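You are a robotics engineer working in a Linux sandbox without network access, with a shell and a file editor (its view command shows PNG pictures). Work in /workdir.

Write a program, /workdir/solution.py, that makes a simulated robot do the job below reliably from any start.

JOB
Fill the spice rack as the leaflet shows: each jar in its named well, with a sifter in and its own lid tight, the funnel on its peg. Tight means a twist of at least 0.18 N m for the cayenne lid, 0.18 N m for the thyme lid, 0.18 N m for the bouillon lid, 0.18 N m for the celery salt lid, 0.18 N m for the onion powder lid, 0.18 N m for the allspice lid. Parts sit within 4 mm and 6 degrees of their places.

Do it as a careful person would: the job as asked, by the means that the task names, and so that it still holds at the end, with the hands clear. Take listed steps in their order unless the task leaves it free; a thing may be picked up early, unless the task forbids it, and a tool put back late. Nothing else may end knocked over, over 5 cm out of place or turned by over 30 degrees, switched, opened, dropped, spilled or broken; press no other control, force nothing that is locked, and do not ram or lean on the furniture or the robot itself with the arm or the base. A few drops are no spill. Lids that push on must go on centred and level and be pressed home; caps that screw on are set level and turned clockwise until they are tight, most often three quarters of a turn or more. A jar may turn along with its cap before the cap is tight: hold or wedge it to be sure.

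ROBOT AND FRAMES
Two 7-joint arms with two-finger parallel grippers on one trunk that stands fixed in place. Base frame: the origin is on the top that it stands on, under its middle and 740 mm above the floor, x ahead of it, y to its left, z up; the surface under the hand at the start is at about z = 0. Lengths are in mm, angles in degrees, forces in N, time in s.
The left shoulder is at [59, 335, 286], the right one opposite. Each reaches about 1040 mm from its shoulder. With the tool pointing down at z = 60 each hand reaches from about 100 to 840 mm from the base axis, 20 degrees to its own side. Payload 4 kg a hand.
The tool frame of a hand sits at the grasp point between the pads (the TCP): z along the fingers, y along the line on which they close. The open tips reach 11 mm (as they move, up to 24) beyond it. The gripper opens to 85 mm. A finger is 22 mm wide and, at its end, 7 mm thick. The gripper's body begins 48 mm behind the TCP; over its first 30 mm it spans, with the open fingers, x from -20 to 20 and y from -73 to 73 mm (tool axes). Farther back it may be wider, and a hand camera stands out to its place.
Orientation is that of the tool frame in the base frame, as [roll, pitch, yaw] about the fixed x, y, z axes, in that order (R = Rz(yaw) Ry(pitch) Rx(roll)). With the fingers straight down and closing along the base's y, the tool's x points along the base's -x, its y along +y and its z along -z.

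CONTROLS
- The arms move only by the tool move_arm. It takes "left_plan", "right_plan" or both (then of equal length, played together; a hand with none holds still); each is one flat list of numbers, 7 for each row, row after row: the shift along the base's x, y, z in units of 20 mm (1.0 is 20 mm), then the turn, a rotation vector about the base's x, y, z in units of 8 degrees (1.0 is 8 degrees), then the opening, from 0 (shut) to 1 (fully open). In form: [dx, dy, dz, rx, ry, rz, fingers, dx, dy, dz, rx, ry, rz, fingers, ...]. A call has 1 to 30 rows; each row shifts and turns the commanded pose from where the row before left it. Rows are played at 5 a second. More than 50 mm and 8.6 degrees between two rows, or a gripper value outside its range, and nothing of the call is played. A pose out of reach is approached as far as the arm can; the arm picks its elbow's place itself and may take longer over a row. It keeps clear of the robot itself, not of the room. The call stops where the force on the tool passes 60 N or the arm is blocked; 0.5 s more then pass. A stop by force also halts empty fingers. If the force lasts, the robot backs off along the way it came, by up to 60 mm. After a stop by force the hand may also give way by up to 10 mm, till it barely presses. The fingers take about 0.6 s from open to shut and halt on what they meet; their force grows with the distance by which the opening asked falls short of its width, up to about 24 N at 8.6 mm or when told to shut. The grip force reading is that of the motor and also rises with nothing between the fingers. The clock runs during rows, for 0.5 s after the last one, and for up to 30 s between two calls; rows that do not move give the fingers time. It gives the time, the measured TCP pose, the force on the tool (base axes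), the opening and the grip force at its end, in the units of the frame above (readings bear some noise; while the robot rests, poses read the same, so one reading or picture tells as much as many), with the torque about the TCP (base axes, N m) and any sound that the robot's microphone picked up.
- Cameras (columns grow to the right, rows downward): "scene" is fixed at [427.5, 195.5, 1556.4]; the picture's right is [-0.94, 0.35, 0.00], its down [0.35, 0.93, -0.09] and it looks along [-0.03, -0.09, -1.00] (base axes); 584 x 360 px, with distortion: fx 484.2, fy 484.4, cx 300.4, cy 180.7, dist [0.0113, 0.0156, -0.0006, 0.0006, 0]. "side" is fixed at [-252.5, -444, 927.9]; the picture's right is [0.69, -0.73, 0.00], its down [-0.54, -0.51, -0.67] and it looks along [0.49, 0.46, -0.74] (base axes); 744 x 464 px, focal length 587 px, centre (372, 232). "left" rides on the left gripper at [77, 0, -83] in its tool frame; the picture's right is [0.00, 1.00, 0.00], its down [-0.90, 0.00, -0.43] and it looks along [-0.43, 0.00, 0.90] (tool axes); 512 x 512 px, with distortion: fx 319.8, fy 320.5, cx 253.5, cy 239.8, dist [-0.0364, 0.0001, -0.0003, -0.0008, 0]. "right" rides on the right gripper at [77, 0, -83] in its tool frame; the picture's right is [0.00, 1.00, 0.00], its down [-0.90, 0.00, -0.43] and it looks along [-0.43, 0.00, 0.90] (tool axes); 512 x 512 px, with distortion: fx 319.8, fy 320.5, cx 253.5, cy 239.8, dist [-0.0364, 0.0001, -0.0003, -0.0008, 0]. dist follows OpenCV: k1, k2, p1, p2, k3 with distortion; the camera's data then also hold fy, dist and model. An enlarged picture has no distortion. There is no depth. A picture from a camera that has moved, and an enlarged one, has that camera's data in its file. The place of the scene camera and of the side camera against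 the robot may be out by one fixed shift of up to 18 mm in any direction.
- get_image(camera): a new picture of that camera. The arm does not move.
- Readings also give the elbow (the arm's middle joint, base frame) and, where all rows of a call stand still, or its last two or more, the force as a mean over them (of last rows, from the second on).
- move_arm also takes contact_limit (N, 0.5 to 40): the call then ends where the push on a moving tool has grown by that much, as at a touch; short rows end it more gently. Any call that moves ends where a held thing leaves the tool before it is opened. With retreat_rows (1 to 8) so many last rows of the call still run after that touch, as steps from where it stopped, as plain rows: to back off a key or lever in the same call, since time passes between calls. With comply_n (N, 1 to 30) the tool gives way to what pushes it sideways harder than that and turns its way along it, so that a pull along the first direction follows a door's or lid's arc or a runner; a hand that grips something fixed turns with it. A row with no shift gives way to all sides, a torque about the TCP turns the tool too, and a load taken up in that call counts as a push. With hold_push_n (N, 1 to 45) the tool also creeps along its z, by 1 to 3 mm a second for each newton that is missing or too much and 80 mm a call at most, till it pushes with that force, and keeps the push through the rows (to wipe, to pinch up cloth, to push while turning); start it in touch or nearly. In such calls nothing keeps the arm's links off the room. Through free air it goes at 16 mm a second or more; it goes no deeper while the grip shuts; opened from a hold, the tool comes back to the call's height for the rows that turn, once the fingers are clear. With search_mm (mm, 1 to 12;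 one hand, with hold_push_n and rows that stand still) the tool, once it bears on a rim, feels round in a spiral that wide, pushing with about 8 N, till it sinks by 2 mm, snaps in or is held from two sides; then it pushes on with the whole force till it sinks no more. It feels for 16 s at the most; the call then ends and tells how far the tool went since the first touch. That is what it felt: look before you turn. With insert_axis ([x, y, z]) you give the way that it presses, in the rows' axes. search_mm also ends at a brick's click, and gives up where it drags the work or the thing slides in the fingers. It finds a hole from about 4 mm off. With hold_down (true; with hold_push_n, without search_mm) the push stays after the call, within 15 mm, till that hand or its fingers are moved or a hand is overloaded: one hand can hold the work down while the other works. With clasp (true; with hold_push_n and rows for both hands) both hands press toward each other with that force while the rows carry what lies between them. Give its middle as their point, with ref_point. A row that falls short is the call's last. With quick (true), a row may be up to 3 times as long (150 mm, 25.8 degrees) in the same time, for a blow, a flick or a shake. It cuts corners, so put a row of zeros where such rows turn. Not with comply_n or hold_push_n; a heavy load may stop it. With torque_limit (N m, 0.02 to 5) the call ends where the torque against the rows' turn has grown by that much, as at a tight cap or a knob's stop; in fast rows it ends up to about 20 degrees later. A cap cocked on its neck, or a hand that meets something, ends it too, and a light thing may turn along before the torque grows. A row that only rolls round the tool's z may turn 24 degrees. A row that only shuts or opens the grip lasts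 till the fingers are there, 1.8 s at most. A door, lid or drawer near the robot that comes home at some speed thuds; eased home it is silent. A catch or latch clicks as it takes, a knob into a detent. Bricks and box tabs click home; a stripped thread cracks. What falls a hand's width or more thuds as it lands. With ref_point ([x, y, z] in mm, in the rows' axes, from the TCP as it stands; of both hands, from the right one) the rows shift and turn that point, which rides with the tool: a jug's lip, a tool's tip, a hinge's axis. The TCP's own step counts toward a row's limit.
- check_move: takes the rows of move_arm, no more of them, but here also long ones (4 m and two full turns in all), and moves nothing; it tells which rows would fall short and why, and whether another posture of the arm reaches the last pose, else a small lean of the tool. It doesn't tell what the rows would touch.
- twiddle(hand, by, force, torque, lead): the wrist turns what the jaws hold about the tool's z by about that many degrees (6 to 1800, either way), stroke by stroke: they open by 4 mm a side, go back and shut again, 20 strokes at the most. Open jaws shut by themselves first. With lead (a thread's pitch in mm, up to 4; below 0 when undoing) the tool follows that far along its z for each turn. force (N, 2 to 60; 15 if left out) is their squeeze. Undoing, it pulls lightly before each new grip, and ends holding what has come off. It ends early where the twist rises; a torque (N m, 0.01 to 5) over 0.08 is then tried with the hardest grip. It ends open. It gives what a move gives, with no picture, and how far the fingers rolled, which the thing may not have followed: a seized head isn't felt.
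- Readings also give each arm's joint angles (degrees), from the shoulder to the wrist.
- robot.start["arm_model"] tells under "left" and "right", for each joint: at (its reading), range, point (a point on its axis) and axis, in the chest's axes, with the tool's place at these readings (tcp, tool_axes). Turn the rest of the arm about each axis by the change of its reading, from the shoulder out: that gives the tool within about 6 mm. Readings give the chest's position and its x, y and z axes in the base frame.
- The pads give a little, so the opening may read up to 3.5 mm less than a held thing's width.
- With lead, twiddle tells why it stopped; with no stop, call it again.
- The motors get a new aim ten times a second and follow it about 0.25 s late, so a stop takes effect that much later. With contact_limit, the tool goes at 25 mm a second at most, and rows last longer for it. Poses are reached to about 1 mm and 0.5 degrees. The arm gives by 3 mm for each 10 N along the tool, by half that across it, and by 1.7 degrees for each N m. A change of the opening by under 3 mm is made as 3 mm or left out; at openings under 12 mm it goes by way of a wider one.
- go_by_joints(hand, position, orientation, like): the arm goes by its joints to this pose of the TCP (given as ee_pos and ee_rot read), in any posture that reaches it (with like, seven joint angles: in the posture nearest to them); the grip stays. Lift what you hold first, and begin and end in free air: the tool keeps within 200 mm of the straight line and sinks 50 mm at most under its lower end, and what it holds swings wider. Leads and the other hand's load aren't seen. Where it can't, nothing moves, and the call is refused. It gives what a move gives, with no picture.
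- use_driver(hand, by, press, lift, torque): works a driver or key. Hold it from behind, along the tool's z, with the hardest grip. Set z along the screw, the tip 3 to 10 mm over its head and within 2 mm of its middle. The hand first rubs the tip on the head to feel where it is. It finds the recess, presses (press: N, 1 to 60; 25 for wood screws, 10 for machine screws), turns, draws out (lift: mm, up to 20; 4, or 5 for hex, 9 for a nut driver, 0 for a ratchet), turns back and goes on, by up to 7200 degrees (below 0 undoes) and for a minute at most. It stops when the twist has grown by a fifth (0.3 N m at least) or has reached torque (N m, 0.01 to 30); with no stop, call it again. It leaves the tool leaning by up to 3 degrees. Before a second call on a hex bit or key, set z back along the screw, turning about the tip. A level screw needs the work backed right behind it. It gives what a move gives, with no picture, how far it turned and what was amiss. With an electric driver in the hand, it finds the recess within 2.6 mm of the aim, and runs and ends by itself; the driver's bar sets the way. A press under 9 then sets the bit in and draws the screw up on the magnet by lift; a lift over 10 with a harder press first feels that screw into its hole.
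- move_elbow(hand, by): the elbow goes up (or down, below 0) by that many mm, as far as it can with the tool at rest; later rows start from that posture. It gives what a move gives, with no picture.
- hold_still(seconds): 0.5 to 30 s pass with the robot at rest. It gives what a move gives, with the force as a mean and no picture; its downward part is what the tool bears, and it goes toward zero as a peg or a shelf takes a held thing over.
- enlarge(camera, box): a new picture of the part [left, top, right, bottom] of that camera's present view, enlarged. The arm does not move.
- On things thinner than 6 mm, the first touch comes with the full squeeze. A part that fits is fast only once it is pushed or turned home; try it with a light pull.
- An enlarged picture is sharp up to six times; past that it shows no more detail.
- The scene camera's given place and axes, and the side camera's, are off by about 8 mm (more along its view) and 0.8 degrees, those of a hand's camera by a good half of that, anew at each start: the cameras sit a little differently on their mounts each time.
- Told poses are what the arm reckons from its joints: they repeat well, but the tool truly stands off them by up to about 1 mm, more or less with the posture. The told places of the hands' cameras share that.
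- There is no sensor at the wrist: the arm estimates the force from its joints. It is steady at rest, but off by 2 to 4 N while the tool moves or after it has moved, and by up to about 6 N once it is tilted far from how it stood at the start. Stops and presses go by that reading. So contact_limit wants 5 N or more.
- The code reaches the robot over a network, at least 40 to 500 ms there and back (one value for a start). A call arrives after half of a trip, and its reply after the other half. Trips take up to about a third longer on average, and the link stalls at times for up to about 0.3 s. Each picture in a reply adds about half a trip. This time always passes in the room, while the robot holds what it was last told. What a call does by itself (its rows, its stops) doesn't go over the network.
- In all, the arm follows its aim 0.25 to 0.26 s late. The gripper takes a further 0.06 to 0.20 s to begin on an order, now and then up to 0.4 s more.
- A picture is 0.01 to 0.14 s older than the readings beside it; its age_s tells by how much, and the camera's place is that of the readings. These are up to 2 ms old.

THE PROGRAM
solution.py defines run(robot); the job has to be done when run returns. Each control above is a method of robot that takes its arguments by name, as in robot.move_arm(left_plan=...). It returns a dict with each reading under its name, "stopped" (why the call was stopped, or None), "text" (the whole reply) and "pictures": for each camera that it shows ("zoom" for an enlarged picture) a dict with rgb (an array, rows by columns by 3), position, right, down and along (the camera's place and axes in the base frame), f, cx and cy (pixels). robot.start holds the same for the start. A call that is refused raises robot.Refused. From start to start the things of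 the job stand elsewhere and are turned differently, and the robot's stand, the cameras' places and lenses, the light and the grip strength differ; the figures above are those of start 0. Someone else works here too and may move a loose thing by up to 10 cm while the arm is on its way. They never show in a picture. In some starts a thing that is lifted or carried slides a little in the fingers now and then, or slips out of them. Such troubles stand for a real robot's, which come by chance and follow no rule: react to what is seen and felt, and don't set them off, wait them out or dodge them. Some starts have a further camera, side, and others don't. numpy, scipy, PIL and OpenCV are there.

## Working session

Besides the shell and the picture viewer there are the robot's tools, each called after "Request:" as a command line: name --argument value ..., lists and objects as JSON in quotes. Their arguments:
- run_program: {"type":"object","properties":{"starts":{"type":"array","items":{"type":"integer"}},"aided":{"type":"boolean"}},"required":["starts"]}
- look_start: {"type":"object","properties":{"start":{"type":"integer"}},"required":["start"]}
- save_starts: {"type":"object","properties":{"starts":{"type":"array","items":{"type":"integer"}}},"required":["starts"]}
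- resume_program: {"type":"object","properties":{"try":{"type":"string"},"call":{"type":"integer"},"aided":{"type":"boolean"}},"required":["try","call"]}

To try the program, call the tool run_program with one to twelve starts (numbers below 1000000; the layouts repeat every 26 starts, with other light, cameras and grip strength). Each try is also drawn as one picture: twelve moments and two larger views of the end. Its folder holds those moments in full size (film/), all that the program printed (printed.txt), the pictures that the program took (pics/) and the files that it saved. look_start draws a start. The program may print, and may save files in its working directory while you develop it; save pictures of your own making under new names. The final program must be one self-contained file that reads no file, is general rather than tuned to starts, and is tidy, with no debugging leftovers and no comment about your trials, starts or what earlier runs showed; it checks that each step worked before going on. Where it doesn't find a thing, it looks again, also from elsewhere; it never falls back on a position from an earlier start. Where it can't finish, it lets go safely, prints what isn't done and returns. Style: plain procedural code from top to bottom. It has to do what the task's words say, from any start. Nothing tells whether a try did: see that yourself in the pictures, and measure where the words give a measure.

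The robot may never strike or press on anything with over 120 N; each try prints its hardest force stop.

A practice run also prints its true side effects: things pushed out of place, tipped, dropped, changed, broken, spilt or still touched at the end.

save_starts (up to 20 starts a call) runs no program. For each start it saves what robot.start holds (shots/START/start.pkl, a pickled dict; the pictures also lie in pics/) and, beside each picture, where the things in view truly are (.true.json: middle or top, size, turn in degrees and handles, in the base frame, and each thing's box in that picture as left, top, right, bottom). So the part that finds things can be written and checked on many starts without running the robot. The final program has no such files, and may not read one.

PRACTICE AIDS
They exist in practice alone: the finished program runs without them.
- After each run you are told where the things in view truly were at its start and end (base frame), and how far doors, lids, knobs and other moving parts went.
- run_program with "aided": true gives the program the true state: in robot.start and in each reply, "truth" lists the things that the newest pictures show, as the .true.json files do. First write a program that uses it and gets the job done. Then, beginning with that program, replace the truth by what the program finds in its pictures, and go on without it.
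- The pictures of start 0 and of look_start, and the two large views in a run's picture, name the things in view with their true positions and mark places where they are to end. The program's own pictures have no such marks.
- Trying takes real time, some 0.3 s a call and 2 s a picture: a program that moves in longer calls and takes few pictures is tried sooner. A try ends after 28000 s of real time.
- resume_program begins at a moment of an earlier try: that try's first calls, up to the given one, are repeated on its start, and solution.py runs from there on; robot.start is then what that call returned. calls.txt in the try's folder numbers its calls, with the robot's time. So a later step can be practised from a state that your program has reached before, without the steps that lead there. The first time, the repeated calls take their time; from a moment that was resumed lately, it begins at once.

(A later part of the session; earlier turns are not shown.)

```bash
cd /workdir; cat src/2_vision.py
```

```text
# ---------------------------------------------------------------------------------------------
# Pictures
# ---------------------------------------------------------------------------------------------

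def wood_colour(pictures):
    """The commonest warm colour in these pictures, which is the table's."""
    rgb = np.vstack([p["rgb"][:280:3, ::3].reshape(-1, 3) for p in pictures]).astype(float)
    rgb = rgb[(rgb.max(1) < 250) & (rgb.min(1) > 25)]
    ratios = np.log(rgb[:, :2] / rgb[:, 1:])
    steps = np.array([0.01, 0.015])
    edges = [np.arange(0.03, 0.4, steps[0]), np.arange(0.15, 0.7, steps[1])]
    counts = cv2.GaussianBlur(np.histogramdd(ratios, edges)[0], (0, 0), 1.5)
    i, j = np.unravel_index(counts.argmax(), counts.shape)
    peak = np.array([edges[0][i], edges[1][j]]) + steps / 2
    near = (abs(ratios - peak) < 3.2 * steps).all(1)
    return np.median(rgb[near], 0) if near.any() else WOOD


def mounted(view, mount):
    """The view with its camera moved by mount: a shift and a turn in the camera's own axes."""
    place, axes = view["told"]
    return dict(view, place=place + axes @ mount[:3], axes=axes @ turn(mount[3:]))


def project(view, points):
    q = (np.asarray(points, float) - view["place"]) @ view["axes"]
    depth = np.maximum(q[..., 2], 0.01)
    x, y = q[..., 0] / depth, q[..., 1] / depth
    k1, k2, p1, p2, k3 = view["dist"]
    r = np.minimum(x * x + y * y, 3)
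    gain = 1 + r * (k1 + r * (k2 + r * k3))
    xy = np.clip(x * y, -3, 3)
    u = x * gain + 2 * p1 * xy + p2 * (r + 2 * np.minimum(x * x, 3))
    v = y * gain + 2 * p2 * xy + p1 * (r + 2 * np.minimum(y * y, 3))
    return np.clip(np.stack([u, v], -1) * view["focal"] + view["centre"], -9000, 9000)


def sample(image, pixels):
    """Interpolated values of an image at an array of pixel positions; 0 outside."""
    flat = pixels.reshape(-1, 2).astype(np.float32)
    rows = np.pad(flat, ((0, -len(flat) % 512), (0, 0))).reshape(-1, 512, 2)
    values = cv2.remap(image, rows, None, cv2.INTER_LINEAR)
    return values.reshape(-1, *image.shape[2:])[:len(flat)].reshape(pixels.shape[:-1] + image.shape[2:])


def in_sight(view, points):
    return sample(view["open"], project(view, points)) > 0.9


def make_view(picture, wood, mount, tool, opening):
    """A hand camera's picture with its geometry, its colour maps and what the fingers leave open."""
    rgb = cv2.GaussianBlur(picture["rgb"].astype(np.float32), (0, 0), 0.7)
    rgb *= (WOOD / wood).astype(np.float32)
    axes = Rotation.from_matrix(np.array([picture[k] for k in ("right", "down", "along")]).T)
    view = mounted({"rgb": rgb, "told": (np.array(picture["position"], float), axes.as_matrix()),
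                    "focal": np.array([picture["f"], picture.get("fy", picture["f"])]),
                    "centre": np.array([picture["cx"], picture["cy"]]),
                    "dist": picture.get("dist", np.zeros(5))}, mount)
    log = np.log(rgb + 12)
    a, b = log[..., 0] - log[..., 1] - 0.02, log[..., 1] - log[..., 2] - 0.07
    hue, saturation = np.degrees(np.arctan2(b, a)), np.hypot(a, b)
    for colour, (hues, saturations) in COLOURS.items():
        view[colour] = ((hue > hues[0]) & (hue <= hues[1]) & (saturation >= saturations[0])
                        & (saturation < saturations[1])).astype(np.float32)
    view["white"] *= rgb[..., 1] > 70
    hidden = np.zeros(rgb.shape[:2], np.uint8)
    for box in gripper_boxes(opening)[:11]:
        corners = project(view, grid(*box) @ tool[1].T + tool[0])
        cv2.fillConvexPoly(hidden, cv2.convexHull(corners.astype(np.int32)), 1)
    hidden[[0, -1]] = hidden[:, [0, -1]] = 1
    view["open"] = 1 - cv2.dilate(hidden, np.ones((9, 9), np.uint8)).astype(np.float32)
    return view


def table_cells(view, z, step):
    """A level grid at height z under the view, with each cell's pixel."""
    half = min(1.5 * (view["place"][2] - z), 650)
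    middle = view["place"][:2] + np.clip(0.8 * view["axes"][:2, 2] * view["place"][2], -300, 300)
    span = np.arange(-half, half, step)
    cells = grid(middle[0] + span, middle[1] + span, [z]).reshape(len(span), len(span), 3)
    return cells, project(view, cells)


def peaks(score, least, spacing):
    """Indices of the local maxima of a map, best first."""
    smooth = cv2.GaussianBlur(score, (0, 0), 1.0)
    top = cv2.dilate(smooth, np.ones((2 * spacing + 1,) * 2, np.uint8))
    found = []
    for cell in sorted(np.argwhere((smooth >= top) & (score > least)), key=lambda c: -smooth[tuple(c)]):
        if all(abs(cell - other).max() > spacing for other in found):
            found.append(cell)
    return [tuple(cell) for cell in found]


def ring_kernel(inner, outer, step):
    span = np.arange(-int(outer / step), int(outer / step) + 1) * step
    radius = np.hypot(span[:, None], span)
    kernel = ((radius >= inner) & (radius <= outer)).astype(np.float32)
    return kernel / kernel.sum()


def disc_seeds(view, colour, cells, pixels, radius, step):
    """Middles of level discs of that colour and radius."""
    patch = sample(view[colour] * view["open"], pixels)
    inside = cv2.filter2D(patch, -1, ring_kernel(0, radius, step))
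    outside = cv2.filter2D(patch, -1, ring_kernel(radius + 12, radius + 22, step))
    score = np.where(inside > 0.4, inside - 0.7 * outside, 0).astype(np.float32)
    return [cells[cell][:2] for cell in peaks(score, 0.33, int(18 / step))[:14]]


# ---------------------------------------------------------------------------------------------
# Fitting outlines to edges. An outline is an array with a row for each point on it: the point,
# its tangent, a point inside the shape, and the colour change that marks the inside (zeros: any).
# ---------------------------------------------------------------------------------------------

BRIGHTER = np.array([0.2, 0.2, 0.6])
DARKER = np.array([-0.33, -0.33, -0.33])
ANY = np.zeros(3)


def richer(colour):
    hue = np.radians(np.mean(COLOURS[colour][0]))
    return np.array([np.cos(hue), np.sin(hue) - np.cos(hue), -np.sin(hue)])


def outline(points, tangents, inside, cue):
    return np.stack(np.broadcast_arrays(points, tangents, np.asarray(inside, float), cue), 1)


def segment(start, end, inside, cue, count):
    start, end = np.array(start, float), np.array(end, float)
    points = start + np.linspace(0.12, 0.88, count)[:, None] * (end - start)
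    return outline(points, (end - start) / np.linalg.norm(end - start), inside, cue)


def rectangle(middle, half_x, half_y, cue, counts):
    corners = [np.add(middle, (x * half_x, y * half_y, 0)) for x, y in ((-1, -1), (1, -1), (1, 1), (-1, 1))]
    return np.vstack([segment(corners[i], corners[(i + 1) % 4], middle, cue, counts[i % 2]) for i in range(4)])


def arc(radius, z, cue, middle=0, half=180, count=36):
    angles = np.radians(middle + half * (2 * (np.arange(count) + 0.5) / count - 1))
    out = np.stack([np.cos(angles), np.sin(angles), 0 * angles], 1)
    return outline(radius * out + [0, 0, z], np.cross([0, 0, 1], out), (0, 0, z), cue)


def posed(points, pose):
    """Points of a thing's frame at the pose (x, y, z, roll, pitch, yaw)."""
    return points @ (spin(pose[5]) @ turn([pose[3], pose[4], 0])).T + pose[:3]


def standing(place, z=0):
    return np.array([place[0], place[1], z, 0, 0, place[2]], float)


def find_edges(view, shape, pose, reach):
    """For each outline point the nearest strong edge within reach pixels: pixel, normal, strength."""
    pixels, ahead, inside = (project(view, posed(p, pose))
                             for p in (shape[:, 0], shape[:, 0] + shape[:, 1], shape[:, 2]))
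    normals = (ahead - pixels)[:, ::-1] * [1, -1]
    normals /= np.linalg.norm(normals, axis=1, keepdims=True) + 1e-9
    normals *= np.where(((pixels - inside) * normals).sum(1) < 0, -1, 1)[:, None]
    steps = np.arange(-np.ceil(reach) - 1.5, np.ceil(reach) + 1.6, 0.5)
    profile = sample(view["rgb"], pixels[:, None] + steps[:, None] * normals[:, None])
    change = (profile[:, :-4] - profile[:, 4:]) / (profile.mean(1, keepdims=True) + 12)
    cue = shape[:, 3]
    response = np.where(cue.any(1)[:, None], (change * cue[:, None]).sum(2), np.linalg.norm(change, axis=2) / 1.7)
    steps = steps[2:-2]
    before, here, after = response[:, :-2], response[:, 1:-1], response[:, 2:]
    crest = np.where((here >= before) & (here > after), here, 0)
    best = (crest * np.exp(-0.5 * (steps[1:-1] / reach) ** 2)).argmax(1)
    rows = np.arange(len(best))
    before, here, after = before[rows, best], here[rows, best], after[rows, best]
    offset = steps[best + 1] + 0.25 * np.clip((before - after) / np.minimum(before - 2 * here + after, -1e-6), -2, 2)
    return pixels + offset[:, None] * normals, normals, crest[rows, best] * (sample(view["open"], pixels) > 0.9)


def edge_misses(view, shape, pose, edges):
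    return ((project(view, posed(shape[:, 0], pose)) - edges[0]) * edges[1]).sum(1)


def fit_outline(view, shape, pose, doubt, reach, weakest=0.05):
    """Move a thing's pose until its outline lies on the picture's edges.

    doubt says how far off each of the six figures may be (0: fixed), reach how far in mm to look
    for edges at first. Gives the pose and the share of the visible outline that found its edge.
    """
    pose, doubt = np.array(pose, float), np.array(doubt, float)
    free, guess = doubt > 0, pose.copy()
    pixels_per_mm = view["focal"][0] / np.linalg.norm(posed(shape[:, 0].mean(0), pose) - view["place"])
    reach = max(reach * pixels_per_mm, 2.0)
    for width in (reach, max(reach * 0.6, 2.0), max(reach * 0.3, 1.5), 1.5):
        edges = find_edges(view, shape, pose, width)
        good = edges[2] > weakest
        if good.sum() < 8:
            return pose, 0.0
        weights = np.sqrt(np.minimum(edges[2] / (4 * weakest), 1)) * good
        for _ in range(4):
            misses = edge_misses(view, shape, pose, edges)
            slopes = np.array([edge_misses(view, shape, pose + 0.05 * step, edges) - misses
                               for step in np.eye(6)[free]]).T / 0.05
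            trust = weights ** 2 / (1 + (misses / (0.4 * width)) ** 2) / width ** 2
            normal = slopes.T @ (slopes * trust[:, None]) + np.diag(doubt[free] ** -2)
            pull = slopes.T @ (trust * misses) + (pose - guess)[free] / doubt[free] ** 2
            pose[free] -= np.linalg.solve(normal, pull)
    on_edge = good & (abs(edge_misses(view, shape, pose, edges)) < max(1.0, 0.6 * pixels_per_mm))
    seen = in_sight(view, posed(shape[:, 0], pose)).sum()
    return pose, on_edge.sum() / max(seen, 0.4 * len(shape))


def share(view, colour, points):
    """The share of the visible points that have this colour."""
    pixels = project(view, points)
    seen = sample(view["open"], pixels)
    return (sample(view[colour], pixels) * seen).sum(-1) / np.maximum(seen.sum(-1), 0.3 * seen.shape[-1])


def camera_from(view, pose):
    """The camera's position in a thing's own frame."""
    return (view["place"] - pose[:3]) @ spin(pose[5]) @ turn([pose[3], pose[4], 0])


def bearing(vector):
    return np.degrees(np.arctan2(vector[1], vector[0]))


# ---------------------------------------------------------------------------------------------
# Finding the things
# ---------------------------------------------------------------------------------------------

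def label_middle(spice):
    return np.add(SPICES[spice][2], (0, -35.1, 0))


def rack_outline(empty_wells=tuple(SPICES)):
    parts = [rectangle(label_middle(s), 30.8, 6.9, richer(SPICES[s][0]), (8, 3)) for s in SPICES]
    parts += [rectangle(SPICES[s][2], WELL_HALF, WELL_HALF, DARKER, (4, 4)) for s in empty_wells]
    return np.vstack(parts)


def label_points(spice):
    return label_middle(spice) + grid(np.linspace(-28, 28, 8), [-4, 4], [0])


def find_rack(view):
    """The rack's place from its row of coloured labels, with a score from 0 to 1."""
    best = (0.0, None)
    yaws = np.arange(0, 360, 3.0)
    spins = np.array([spin(yaw) for yaw in yaws])
    for spice in ("thyme", "cayenne", "onion powder", "celery salt"):
        middle = label_middle(spice)
        cells, pixels = table_cells(view, middle[2], 3)
        patch = cv2.morphologyEx(sample(view[SPICES[spice][0]], pixels), cv2.MORPH_CLOSE, np.ones((3, 3)))
        _, _, stats, centres = cv2.connectedComponentsWithStats((patch > 0.4).astype(np.uint8))
        for area, (column, row) in zip(stats[1:, 4], centres[1:]):
            if 35 < area < 190:
                seed = cells[int(round(row)), int(round(column))]
                origins = seed - spins @ middle
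                shares = [sample(view[SPICES[s][0]], project(view, origins[:, None] + label_points(s) @ spins.transpose(0, 2, 1))).mean(1)
                          for s in SPICES]
                scores = np.minimum(shares, 0.7).mean(0) / 0.7
                i = scores.argmax()
                if scores[i] > best[0]:
                    best = (scores[i], np.array([*origins[i, :2], yaws[i]]))
    return best


def find_leaflet(views, rack):
    """The middle of the leaflet's foot, with its y pointing to the wall, and a score from 0 to 1."""
    step, best = 5, (0.0, None)
    span = np.arange(-600, 601, step)
    along, across = np.meshgrid(np.arange(-260, 261, step), np.arange(-30, 31, step), indexing="ij")
    parts = [(across >= 10) & (abs(along) < 195), (across <= -10) & (abs(along) < 195),
             (abs(across) <= 10) & (along > 220), (abs(across) <= 10) & (along < -220)]
    for yaw in rack[2] + np.r_[-40:41:2, 140:221:2]:
        cells = placed(grid(span, span[90:], [0]), (*rack[:2], yaw)).reshape(len(span), -1, 3)[:, 40:115]
        pixels = [project(view, cells) for view in views]
        seen = sum(sample(view["open"], p) for view, p in zip(views, pixels))
        white = sum(sample(view["white"] * view["open"], p) for view, p in zip(views, pixels)) / np.maximum(seen, 0.01)
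        other = np.minimum(seen, 1) * (1 - white)
        paper, front, end, other_end = (cv2.filter2D(image, -1, (part / part.sum()).astype(np.float32))
                                        for image, part in zip((white, other, other, other), parts))
        score = (paper * front * (1 + end + other_end) / 3)[70:-70]
        cell = np.unravel_index(score.argmax(), score.shape)
        if score[cell] > best[0]:
            best = (score[cell], np.array([*cells[70:-70][cell][:2], yaw]))
    return best


def lid_outline(camera, colour):
    near = bearing(camera)
    if np.hypot(*camera[:2]) < 1.2 * LID_RADIUS:
        return arc(LID_RADIUS - 0.4, LID_HEIGHT - 0.6, richer(colour))
    half = np.degrees(np.arccos(LID_RADIUS / np.hypot(*camera[:2])))
    return np.vstack([arc(LID_RADIUS - 0.4, LID_HEIGHT - 0.6, richer(colour), near + 180, 180 - half, 26),
                      arc(LID_RADIUS, 0.3, richer(colour), near, half, 20)])


def sifter_outline(camera):
    near = bearing(camera)
    return np.vstack([arc(SIFTER_RADIUS, SIFTER_HEIGHT, BRIGHTER, near + 180, 115, 30),
                      arc(SIFTER_RADIUS, SIFTER_HEIGHT, BRIGHTER, near, 65, 10)])


def funnel_outline():
    return np.vstack([arc(FUNNEL_RADIUS, 1, ANY), arc(SPOUT_BORE, FUNNEL_HEIGHT, DARKER, count=12)])


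def faces_toward(camera):
    """Yaws of the jar's faces whose outside the camera sees, each with how squarely."""
    views = [(yaw, (camera - [0, 0, 41]) @ spin(yaw) - [JAR_HALF, 0, 0]) for yaw in (0, 90, 180, 270)]
    return [(yaw, ray[0] / np.linalg.norm(ray)) for yaw, ray in views]


def jar_outline(camera):
    """The labels' edges: all of those that face the camera, and the tops of the others through the glass."""
    parts = []
    for yaw, facing in faces_toward(camera):
        low, high = (np.array([[JAR_HALF, y, z] for y in (-LABEL_HALF, LABEL_HALF)]) @ spin(yaw).T
                     for z in (LABEL_FOOT, LABEL_TOP))
        middle = (low + high).mean(0) / 2
        parts.append(segment(*high, middle, ANY, 12 if facing > 0.1 else 8))
        if facing > 0.1:
            parts += [segment(*low, middle, ANY, 8)] + [segment(low[i], high[i], middle, ANY, 7) for i in (0, 1)]
    return np.vstack(parts)


def jar_label_points(camera):
    face = grid([JAR_HALF], np.linspace(-15, 15, 5), [25, 29, 36, 53, 57])
    return np.vstack([face[:0]] + [face @ spin(yaw).T for yaw, facing in faces_toward(camera) if facing > 0.13])


def disc_points(radius, z):
    return np.vstack([arc(r * radius, z, ANY, count=n)[:, 0] for r, n in ((0.9, 16), (0.65, 10), (0.3, 4))])


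def measure_lid(view, spice, pose, doubt=(8, 8, 0, 0, 0, 0), reach=6):
    colour = SPICES[spice][0]
    pose, fit = fit_outline(view, lid_outline(camera_from(view, pose), colour), pose, doubt, reach, 0.08)
    rim = arc(0.85 * LID_RADIUS, LID_HEIGHT, ANY)[:, 0]
    return pose, fit * min(share(view, colour, posed(rim, pose)) / 0.75, 1)


def measure_sifter(view, pose, doubt=(8, 8, 0, 0, 0, 0), reach=5):
    pose, fit = fit_outline(view, sifter_outline(camera_from(view, pose)), pose, doubt, reach)
    rim = arc(0.8 * SIFTER_RADIUS, SIFTER_HEIGHT, ANY)[:, 0]
    return pose, fit * min(share(view, "white", posed(rim, pose)) / 0.75, 1)


def measure_funnel(view, pose, doubt=(6, 6, 0, 0, 0, 0), reach=3):
    return fit_outline(view, funnel_outline(), pose, doubt, reach, 0.035)


def jar_patches(spice, camera):
    """A jar as convex patches of one tint each, in the order in which they hide each other."""
    label, filling = np.array(TINTS[spice])
    sheet = grid([JAR_HALF], [-LABEL_HALF, LABEL_HALF], [LABEL_FOOT, LABEL_TOP])
    sheets = [(sheet @ spin(yaw).T, facing > 0) for yaw, facing in faces_toward(camera)]
    return ([(grid([-21, 21], [-21, 21], [0, 66]), (-0.02, -0.02, -0.2))]
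            + [(points, (-0.05, -0.05, -1.1)) for points, outside in sheets if not outside]
            + [(grid([-18, 18], [-18, 18], [4, 63]), filling * 0.55 - (0, 0, 0.65)),
               (grid([-18, 18], [-18, 18], [63]), filling * 0.7 - (0.03, 0.05, 0.2)),
               (arc(15.5, SPICE_LEVEL, ANY, count=12)[:, 0], filling)]
            + [(points, label) for points, outside in sheets if outside])


def jar_likeness(view, spice, place, yaws, search):
    """Match a painted jar to the picture near a place: the likeness from 0 to 1 and the best pose."""
    camera, best = view["place"], (0.0, standing(place))

    def flat(points):
        return camera[:2] + (points - camera)[:, :2] * (camera[2] - SPICE_LEVEL) / (camera[2] - points[:, 2:])

    bounds = flat(placed(grid([-31, 31], [-31, 31], [0, SPICE_LEVEL]), (*place[:2], 0)))
    corner, size, search = bounds.min(0) - 6, (np.ptp(bounds, axis=0) / 2).astype(int) + 6, int(search / 2)
    cells = grid(*(corner[i] + 0.5 + 2 * np.arange(-search, size[i] + search) for i in (0, 1)), [SPICE_LEVEL])
    pixels = project(view, cells.reshape(*size + 2 * search, 3))
    seen, log = sample(view["open"], pixels), np.log(sample(view["rgb"], pixels) + 12)
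    if seen.mean() < 0.2:
        return best
    weight = np.float32([1, 1, 0.5])
    tints = np.dstack([log[..., 0] - log[..., 1] - 0.17, log[..., 1] - log[..., 2] - 0.33,
                       log.mean(2) - np.percentile(log.mean(2)[seen > 0.5], 60)]) * weight * seen[..., None]
    for yaw in yaws:
        pose, canvas = standing((*place[:2], yaw)), np.zeros((*2 * size, 4), np.float32)
        for points, tint in jar_patches(spice, camera_from(view, pose)):
            hull = cv2.convexHull((16 * (flat(posed(points, pose)) - corner)[:, ::-1]).astype(np.int32))
            cv2.fillConvexPoly(canvas, hull, (*np.multiply(tint, weight).tolist(), 1), shift=4)
        canvas = cv2.resize(canvas, None, fx=0.5, fy=0.5, interpolation=cv2.INTER_AREA)
        painted, counts = cv2.GaussianBlur(canvas[..., :3], (0, 0), 0.6), cv2.dilate(canvas[..., 3], np.ones((5, 5)))
        common, of_picture, of_paint = (cv2.matchTemplate(image, template, cv2.TM_CCORR) for image, template in (
            (tints, painted), ((tints ** 2).sum(2), counts), (seen, (painted ** 2).sum(2))))
        likeness = 2 * common / (of_picture + np.maximum(of_paint, 0.7 * (painted ** 2).sum()))
        cell = np.unravel_index(likeness.argmax(), likeness.shape)
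        if likeness[cell] > best[0]:
            best = (float(likeness[cell]), pose + [*2 * (np.array(cell) - search), 0, 0, 0, 0])
    return best


def funnel_seeds(view, cells, pixels, step):
    """Dark dots of the size of the spout's bore with brighter surroundings on all sides."""
    patch = np.log(sample(view["rgb"][..., 2].copy(), pixels) + 12)
    dot = cv2.morphologyEx(patch, cv2.MORPH_CLOSE, (ring_kernel(0, 6.5, step) > 0).astype(np.uint8)) - patch
    dot = cv2.filter2D(dot * (sample(view["open"], pixels) > 0.9), -1, ring_kernel(0, 2.5, step))
    plain = 1 - sample(np.maximum.reduce([view[c] for c in COLOURS if c not in ("pale", "white")]), pixels)
    alone = cv2.filter2D(dot, -1, ring_kernel(7, 20, step))
    score = (dot - 3 * alone) * (cv2.filter2D(plain, -1, ring_kernel(6, 16, step)) > 0.6)
    return [cells[cell][:2] for cell in peaks(score.astype(np.float32), 0.12, int(10 / step))[:10]]


def find_things(view):
    """All loose things that the view shows, as (score, kind, spice, place), best first."""
    step, found = 2.0, []
    level = table_cells(view, SPICE_LEVEL, step)
    for spice, (_, filling, _) in SPICES.items():
        for seed in disc_seeds(view, filling, *level, 17, step):
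            found.append(("jar", spice, *jar_likeness(view, spice, seed, np.arange(0, 90, 9), 22)[::-1]))
    level = table_cells(view, LID_HEIGHT - 5, step)
    for spice, (colour, _, _) in SPICES.items():
        for seed in disc_seeds(view, colour, *level, LID_RADIUS, step):
            found.append(("lid", spice, *measure_lid(view, spice, standing((*seed, 0)))))
    for seed in disc_seeds(view, "white", *level, SIFTER_RADIUS, step):
        found.append(("sifter", None, *measure_sifter(view, standing((*seed, 0)))))
    for seed in funnel_seeds(view, *table_cells(view, FUNNEL_HEIGHT, step), step):
        found.append(("funnel", None, *measure_funnel(view, standing((*seed, 0)))))
    return sorted(((score, kind, spice, pose[[0, 1, 5]]) for kind, spice, pose, score in found), key=lambda f: -f[0])
```

```bash
cd /workdir; cat src/3_motion.py; cat src/4_look.py
```

```text
# ---------------------------------------------------------------------------------------------
# Keeping clear. A solid is a rounded rectangle drawn out along its z: (middle, axes, half sizes,
# corner radius). A stance is (x, y, z, azimuth of the camera, lean about the closing line).
# ---------------------------------------------------------------------------------------------

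def heading(azimuth, lean):
    return spin(azimuth) @ np.diag([1.0, -1, -1]) @ turn([0, lean, 0])


def tool_at(stance):
    return np.asarray(stance[:3], float), heading(stance[3], stance[4])


def backed(stance, distance):
    """The stance drawn back along the tool's own axis."""
    return np.asarray(stance, float) - [*(distance * heading(stance[3], stance[4])[:, 2]), 0, 0]


def raised(stance, height):
    return np.asarray(stance, float) + [0, 0, height, 0, 0]


def block(place, xs, ys, zs, radius=0):
    low, high = np.array([xs, ys, zs], float).T
    return placed((low + high) / 2, place), spin(place[2]), (high - low) / 2, radius


def rod(start, end, radius):
    start, end = np.array(start, float), np.array(end, float)
    axes = np.linalg.svd([end - start])[2][::-1].T
    return (start + end) / 2, axes, np.array([0, 0, np.linalg.norm(end - start) / 2]), radius


def distances(points, solid):
    middle, axes, half, radius = solid
    q = abs((points - middle) @ axes) - half
    flat = np.hypot(*np.maximum(q[..., :2], 0).T).T + np.minimum(q[..., :2].max(-1), 0) - radius
    return np.hypot(np.maximum(flat, 0), np.maximum(q[..., 2], 0)) + np.minimum(np.maximum(flat, q[..., 2]), 0)


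def thing_solid(thing):
    pose = thing["pose"]
    half, radius, height = SHAPES[thing["kind"]]
    return block(pose[[0, 1, 5]], (-half, half), (-half, half), (pose[2], pose[2] + height), radius)


def rack_solids(rack):
    return [block(rack, (-140, 140), (-80, 80), (0, PEG[2])), block(rack, (-140, 76), (-80, 3), (0, 30)),
            block(rack, (-140, 76), (3, 80), (0, 62)), block(rack, (PEG[0],) * 2, (PEG[1],) * 2, (0, PEG_TOP), 6)]


def leaflet_solids(leaflet):
    """The leaning sheet with its prop, and the wall behind it."""
    axes = spin(leaflet[2]) @ turn([62, 0, 0])
    sheet = placed([0, 0, 0], leaflet) + axes @ [0, 150, -15], axes, np.array([215, 155, 20]), 0
    return [sheet, block(leaflet, (-215, 215), (110, 200), (0, 200)), block(leaflet, (-2000, 2000), (215, 600), (0, 1500))]


def shoulder(hand):
    return np.array([60.0, 332 if hand == "left" else -332, 286])


def robot_solids(hand):
    """The mast, both arms' columns, and the other arm as it stands."""
    other = other_hand(hand)
    position, axes = tool(other)
    elbow, wrist = world["readings"][other + "_elbow"], position - WRIST * axes[:, 2]
    solids = [block((0, 0, 0), (-116, 73), (-30, 30), (80, 110)), rod((0, 0, 0), (0, 0, 50), 50),
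              rod((0, 0, 0), (0, 0, 100), 35), rod((-12, 0, 105), (-160, 0, 690), 19),
              rod(shoulder(other), elbow, 60), rod(elbow, wrist, 55), rod(wrist, position + 25 * axes[:, 2], 100)]
    return solids + [rod(shoulder(h) * [1, 1, 0], shoulder(h) + [0, 0, 50], 52) for h in HANDS]


def obstacles(hand, ignore=()):
    solids = robot_solids(hand)
    if "rack" in world:
        solids += rack_solids(world["rack"])
    if "leaflet" in world:
        solids += leaflet_solids(world["leaflet"])
    return solids + [thing_solid(t) for t in world["things"] if not t["hand"] and not any(t is i for i in ignore)]


def box_points(box, spacing):
    return grid(*(np.linspace(low, high, int(np.ceil((high - low) / spacing)) + 1) for low, high in box))


def hand_points(opening, thing=None, grip=None):
    """Points all over the hand, and over a thing that it holds at grip, in the tool frame."""
    boxes = gripper_boxes(opening)
    points = [box_points(box, 12) for box in boxes[:10]] + [box_points(box, 24) for box in boxes[10:]]
    points += [arc(40 if z > -170 else 55, z, ANY, count=12)[:, 0] for z in range(-100, -WRIST - 50, -35)]
    if thing:
        half, radius, height = SHAPES[thing["kind"]]
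        body = np.vstack([box_points(((-half, half), (-half, half), (z, z)), 12) if half
                          else arc(radius, z, ANY, count=12)[:, 0] for z in np.linspace(0, height, 4)])
        points.append(body @ grip[1].T + grip[0])
    return np.vstack(points)


def clearance(stances, points, solids):
    """The least distance from the hand's points to any solid in each of these stances."""
    cloud = np.array([points @ axes.T + position for position, axes in map(tool_at, stances)])
    middles = (cloud.max(1) + cloud.min(1)) / 2
    spread = np.linalg.norm(cloud - middles[:, None], axis=2).max(1)
    least = np.full(len(cloud), 60.0)
    for solid in solids:
        near = distances(middles, solid) - spread < least
        if near.any():
            least[near] = np.minimum(least[near], distances(cloud[near], solid).min(1))
    return least


def wrist_turn(hand, stance):
    """The camera's azimuth against the direction from the shoulder to the wrist."""
    return wrap(stance[3] - bearing(backed(stance, WRIST)[:3] - shoulder(hand)))


def in_reach(hand, stance, most_turn=150):
    wrist = backed(stance, WRIST)[:3] - shoulder(hand)
    return (255 < np.linalg.norm(wrist) < 722 and np.hypot(*wrist[:2]) > 130
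            and abs(bearing(wrist)) < 150 and abs(wrist_turn(hand, stance)) <= most_turn)


# ---------------------------------------------------------------------------------------------
# Moving
# ---------------------------------------------------------------------------------------------

def other_hand(hand):
    return HANDS[1 - HANDS.index(hand)]


def call(control, **arguments):
    reply = getattr(world["robot"], control)(**arguments)
    world["readings"].update(reply)
    return reply


def reading(hand, name):
    return np.array(world["readings"][hand + "_" + name], float)


def tool(hand):
    return reading(hand, "ee_pos"), Rotation.from_euler("xyz", reading(hand, "ee_rot"), degrees=True).as_matrix()


def stance_of(hand):
    position, axes = tool(hand)
    return np.array([*position, bearing(axes[:, 1]) + 90, np.degrees(np.arctan2(axes[2, 0], -axes[2, 2]))])


def turn_now(hand):
    """The wrist's present turn, counted the way that its last joint is wound."""
    joint = reading(hand, "joint angles")[6] * (-1 if hand == "left" else 1)
    return joint + wrap(wrist_turn(hand, stance_of(hand)) - joint)


def rows_through(hand, poses, opening):
    rows, (position, axes) = [], tool(hand)
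    for next_position, next_axes in poses:
        rotation = Rotation.from_matrix(next_axes @ axes.T).as_rotvec(degrees=True)
        count = int(max(np.linalg.norm(next_position - position) / 49.5, np.linalg.norm(rotation) / 8.5)) + 1
        rows += [[*(next_position - position) / 20 / count, *rotation / 8 / count, opening / FULL_OPENING]] * count
        position, axes = next_position, next_axes
    return np.array(rows)


def play(hand, poses, opening=None, **options):
    """Take the tool through these poses; gives why it stopped short, or None."""
    if opening is not None:
        world["opening"][hand] = opening
    rows = rows_through(hand, poses, world["opening"][hand])
    for first in range(0, len(rows), 30):
        stopped = call("move_arm", **{hand + "_plan": rows[first:first + 30].ravel().tolist()}, **options)["stopped"]
        if stopped:
            return stopped
    return None


def line(start, end, step=45):
    start, end = np.array(start, float), np.array(end, float)
    end[3] = start[3] + wrap(end[3] - start[3])
    count = int(max(np.linalg.norm((end - start)[:3]) / step, np.hypot(*(end - start)[3:]) / 8)) + 1
    return list(np.linspace(start, end, count + 1)[1:])


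def slide(hand, stance, opening=None, step=45, **options):
    """Go straight to a stance nearby."""
    return play(hand, map(tool_at, line(stance_of(hand), stance, step)), opening, **options)


def set_fingers(hand, opening):
    world["opening"][hand] = opening
    call("move_arm", **{hand + "_plan": [0, 0, 0, 0, 0, 0, opening / FULL_OPENING]})


def elbow_up(hand, stance):
    """Roughly the joint angles that reach a stance with the elbow straight over the arm."""
    wrist, side = backed(stance, WRIST)[:3] - shoulder(hand), -1 if hand == "left" else 1
    span = np.linalg.norm(wrist)
    lift = np.degrees(np.arccos(wrist[2] / span) - np.arccos((UPPER_ARM ** 2 + span ** 2 - FOREARM ** 2) / (2 * UPPER_ARM * span)))
    bend = np.degrees(np.arccos((span ** 2 - UPPER_ARM ** 2 - FOREARM ** 2) / (2 * UPPER_ARM * FOREARM)))
    return [side * bearing(wrist), lift, 0, bend, 0, 180 - lift - bend, side * wrist_turn(hand, stance)]


def go_elbow_up(hand, stance):
    orientation = Rotation.from_matrix(heading(*stance[3:])).as_euler("xyz", degrees=True)
    try:
        call("go_by_joints", hand=hand, position=stance[:3].tolist(), orientation=orientation.tolist(),
             like=np.round(elbow_up(hand, stance), 1).tolist())
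    except world["robot"].Refused:
        return False
    return True


def swing(hand, start, end, first_turn, draw_in):
    """Stances along which the wrist swings round the shoulder, drawn in by so much on the way."""
    ends = []
    for stance, turned in ((start, first_turn), (end, wrist_turn(hand, end))):
        wrist = backed(stance, WRIST)[:3] - shoulder(hand)
        ends.append([np.hypot(*wrist[:2]), bearing(wrist), wrist[2], turned, stance[4]])
    shares = np.linspace(0, 1, 81)
    radius, around, height, turned, lean = np.linspace(*ends, len(shares)).T
    least = np.sqrt(np.maximum(265 ** 2 - height ** 2, 140 ** 2))
    radius -= np.clip(radius - least, 0, draw_in * np.minimum(1.5 * np.sin(np.pi * shares), 1))
    wrists = shoulder(hand) + np.stack([radius * np.cos(np.radians(around)), radius * np.sin(np.radians(around)), height], 1)
    fine = np.array([backed(s, -WRIST) for s in np.column_stack([wrists, around + turned, lean])])
    steps = np.diff(fine, axis=0)
    effort = np.r_[0, np.cumsum(np.maximum(np.linalg.norm(steps[:, :3], axis=1) / 47, np.hypot(*steps[:, 3:].T) / 8.1))]
    marks = np.linspace(0, effort[-1], int(effort[-1]) + 2)[1:]
    return list(np.array([np.interp(marks, effort, column) for column in fine.T]).T)


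def route(hand, goal):
    """Stances that lead to the goal well clear of everything known, or None."""
    start, thing = stance_of(hand), held(hand)
    points = hand_points(max(world["opening"][hand], reading(hand, "grip_width")), thing, thing and thing["grip"])
    solids = obstacles(hand)
    room = clearance([start, goal], points, solids)
    for level, draw_in in itertools.product((170, 240, 320, 420), (0, 120, 300)):
        up, down = (backed(s, max(level - s[2], 0) / np.cos(np.radians(s[4]))) for s in (start, goal))
        legs = [line(start, up) if level > start[2] else [], swing(hand, up, down, turn_now(hand), draw_in),
                line(down, goal) if level > goal[2] else []]
        needs = [min(room[0] - 2, 5), min(*clearance([up, down], points, solids) - 2, 30), min(room[1] - 2, 5)]
        if needs[1] > min(room.min() - 3, 12) and all(not leg or clearance(leg, points, solids).min() >= need for leg, need in zip(legs, needs)):
            stances = legs[0] + legs[1] + legs[2]
            if all(np.linalg.norm(backed(s, WRIST)[:3] - shoulder(hand)) < 730 for s in stances):
                return stances
    return None


def travel(hand, goal, opening=None):
    """Go to a stance anywhere; tells whether the tool got there."""
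    stances = route(hand, np.asarray(goal, float))
    if stances is None:
        return False
    play(hand, map(tool_at, stances), opening)
    miss = stance_of(hand) - goal
    return np.linalg.norm(miss[:3]) < 6 and abs(wrap(miss[3:])).max() < 3


def held(hand):
    return next((thing for thing in world["things"] if thing["hand"] == hand), None)


# ---------------------------------------------------------------------------------------------
# Looking around
# ---------------------------------------------------------------------------------------------

def snapshot(hand):
    picture = call("get_image", camera=hand)["pictures"][hand]
    if hand not in world["wood"]:
        world["wood"][hand] = wood_colour([picture])
    return make_view(picture, world["wood"][hand], world["mount"][hand], tool(hand), reading(hand, "grip_width"))


def usable(hand, stances, room=25):
    """Those of the stances that the empty hand can take."""
    stances = [s for s in stances if in_reach(hand, s)]
    if not stances:
        return []
    return [s for s, gap in zip(stances, clearance(stances, hand_points(FULL_OPENING), obstacles(hand))) if gap >= room]


def around_shoulder(hand, radius, around, height, turned=0):
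    """An upright stance; around counts outward from straight ahead."""
    around *= 1 if hand == "left" else -1
    return np.array([*(shoulder(hand) + spin(around) @ [radius, 0, 0])[:2], height, around + turned, 0])


def viewpoint(point, height, azimuth):
    """The upright stance that brings a point to the middle of the picture's open part."""
    return np.array([*(point[:2] + spin(azimuth)[:2, 0] * (0.22 * height - 65)), height, azimuth, 0])


def lift_elbow(hand):
    if abs(reading(hand, "joint angles")[2]) > 40:
        call("move_elbow", hand=hand, by=200)


def park(hand):
    """Take the hand out of the way, high up on its own side."""
    places = usable(hand, [around_shoulder(hand, radius, around, 380) for around in (70, 45, 20, -10, -35) for radius in (260, 180)], 45)
    if any(np.linalg.norm(place[:3] - tool(hand)[0]) < 10 for place in places):
        return
    for place in places:
        if travel(hand, place):
            lift_elbow(hand)
            return


def first_views():
    """Draw both hands up and back, where nothing can be in the way, and look over the table."""
    views = {}
    for hand in sorted(HANDS, key=lambda h: -abs(tool(h)[0][1])):
        goal = np.array([260, 220 if hand == "left" else -220, 460, 180, -10])
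        start = stance_of(hand)
        up = raised(start, max(340 - start[2], 0))
        play(hand, map(tool_at, [up] + swing(hand, up, goal, turn_now(hand), 0)), FULL_OPENING)
    for hand in HANDS:
        views[hand] = [snapshot(hand)]
    return views


def calibrate(hand, views):
    """Fit the camera's mount, and with it the rack's place, to all views that show the empty rack."""
    shape, sightings = rack_outline(), []
    for view in views:
        score, place = find_rack(view)
        if score > 0.6:
            pose, fit = fit_outline(view, shape, standing(place), (8, 8, 6, 1.5, 1.5, 3), 4)
            edges = find_edges(view, shape, pose, 1.5)
            if fit > 0.6:
                sightings.append((view, edges, pose[[0, 1, 5]]))
    sightings = [s for s in sightings if np.hypot(*(s[2] - sightings[-1][2])[:2]) < 30]
    if not sightings:
        return

    def misses(figures):
        mount, place, strays = figures[:6], figures[6:9], figures[9:].reshape(-1, 3)
        parts = [edge_misses(mounted(view, mount), shape, standing(place) + [*stray, 0, 0, 0], edges)[edges[2] > 0.06]
                 for (view, edges, _), stray in zip(sightings, strays)]
        parts = [np.arcsinh(part / 0.4) * 0.4 / 0.6 for part in parts]
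        known = wrap(place - world["rack"]) / [0.7, 0.7, 0.2] * bool(world["calibrated"])
        return np.concatenate(parts + [mount / [3, 3, 4, 0.5, 0.5, 0.5], strays.ravel() / 0.4, known])

    figures = least_squares(misses, np.r_[np.zeros(6), sightings[-1][2], np.zeros(3 * len(sightings))]).x
    world["mount"][hand] = figures[:6]
    if not world["calibrated"] and len(sightings) > 2:
        world["rack"], world["calibrated"] = figures[6:9], True


def rack_views(hand):
    """Pictures of the rack from all round, high and low by turns."""
    middle, views = placed((-32, 0, 0), world["rack"]), []
    outward = bearing(middle - shoulder(hand))
    sense = -1 if turn_now(hand) > 0 else 1
    for turned, height in ((-135, 260), (-45, 180), (45, 260), (135, 180)):
        for stance in usable(hand, [viewpoint(middle, z, outward + sense * turned) for z in (height, 200, 330)])[:1]:
            if travel(hand, stance):
                views.append(snapshot(hand))
    return views


def sweep(hand, height, turned, angles):
    """Pictures from a circle round the shoulder, drawn in where something is in the way."""
    views = []
    for around in angles:
        for stance in usable(hand, [around_shoulder(hand, r, around, height, turned) for r in (400, 310, 220)], 40)[:1]:
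            if travel(hand, stance):
                views.append(snapshot(hand))
    return views


def get_bearings():
    """Find the rack and the leaflet, calibrate both cameras and take pictures of the whole table."""
    views = first_views()
    score, world["rack"] = max((find_rack(views[hand][0]) for hand in HANDS), key=lambda found: found[0])
    score, world["leaflet"] = find_leaflet([views[hand][0] for hand in HANDS], world["rack"])
    for hand in sorted(HANDS, key=lambda h: np.hypot(*(world["rack"] - shoulder(h))[:2])):
        park(other_hand(hand))
        views[hand] += rack_views(hand)
        views[hand] += sweep(hand, 400, 90 if hand == "left" else -90, (-85, -45, -5, 35, 75, 115))
        calibrate(hand, views[hand])
    return [mounted(view, world["mount"][hand]) for hand in HANDS for view in views[hand]]
```

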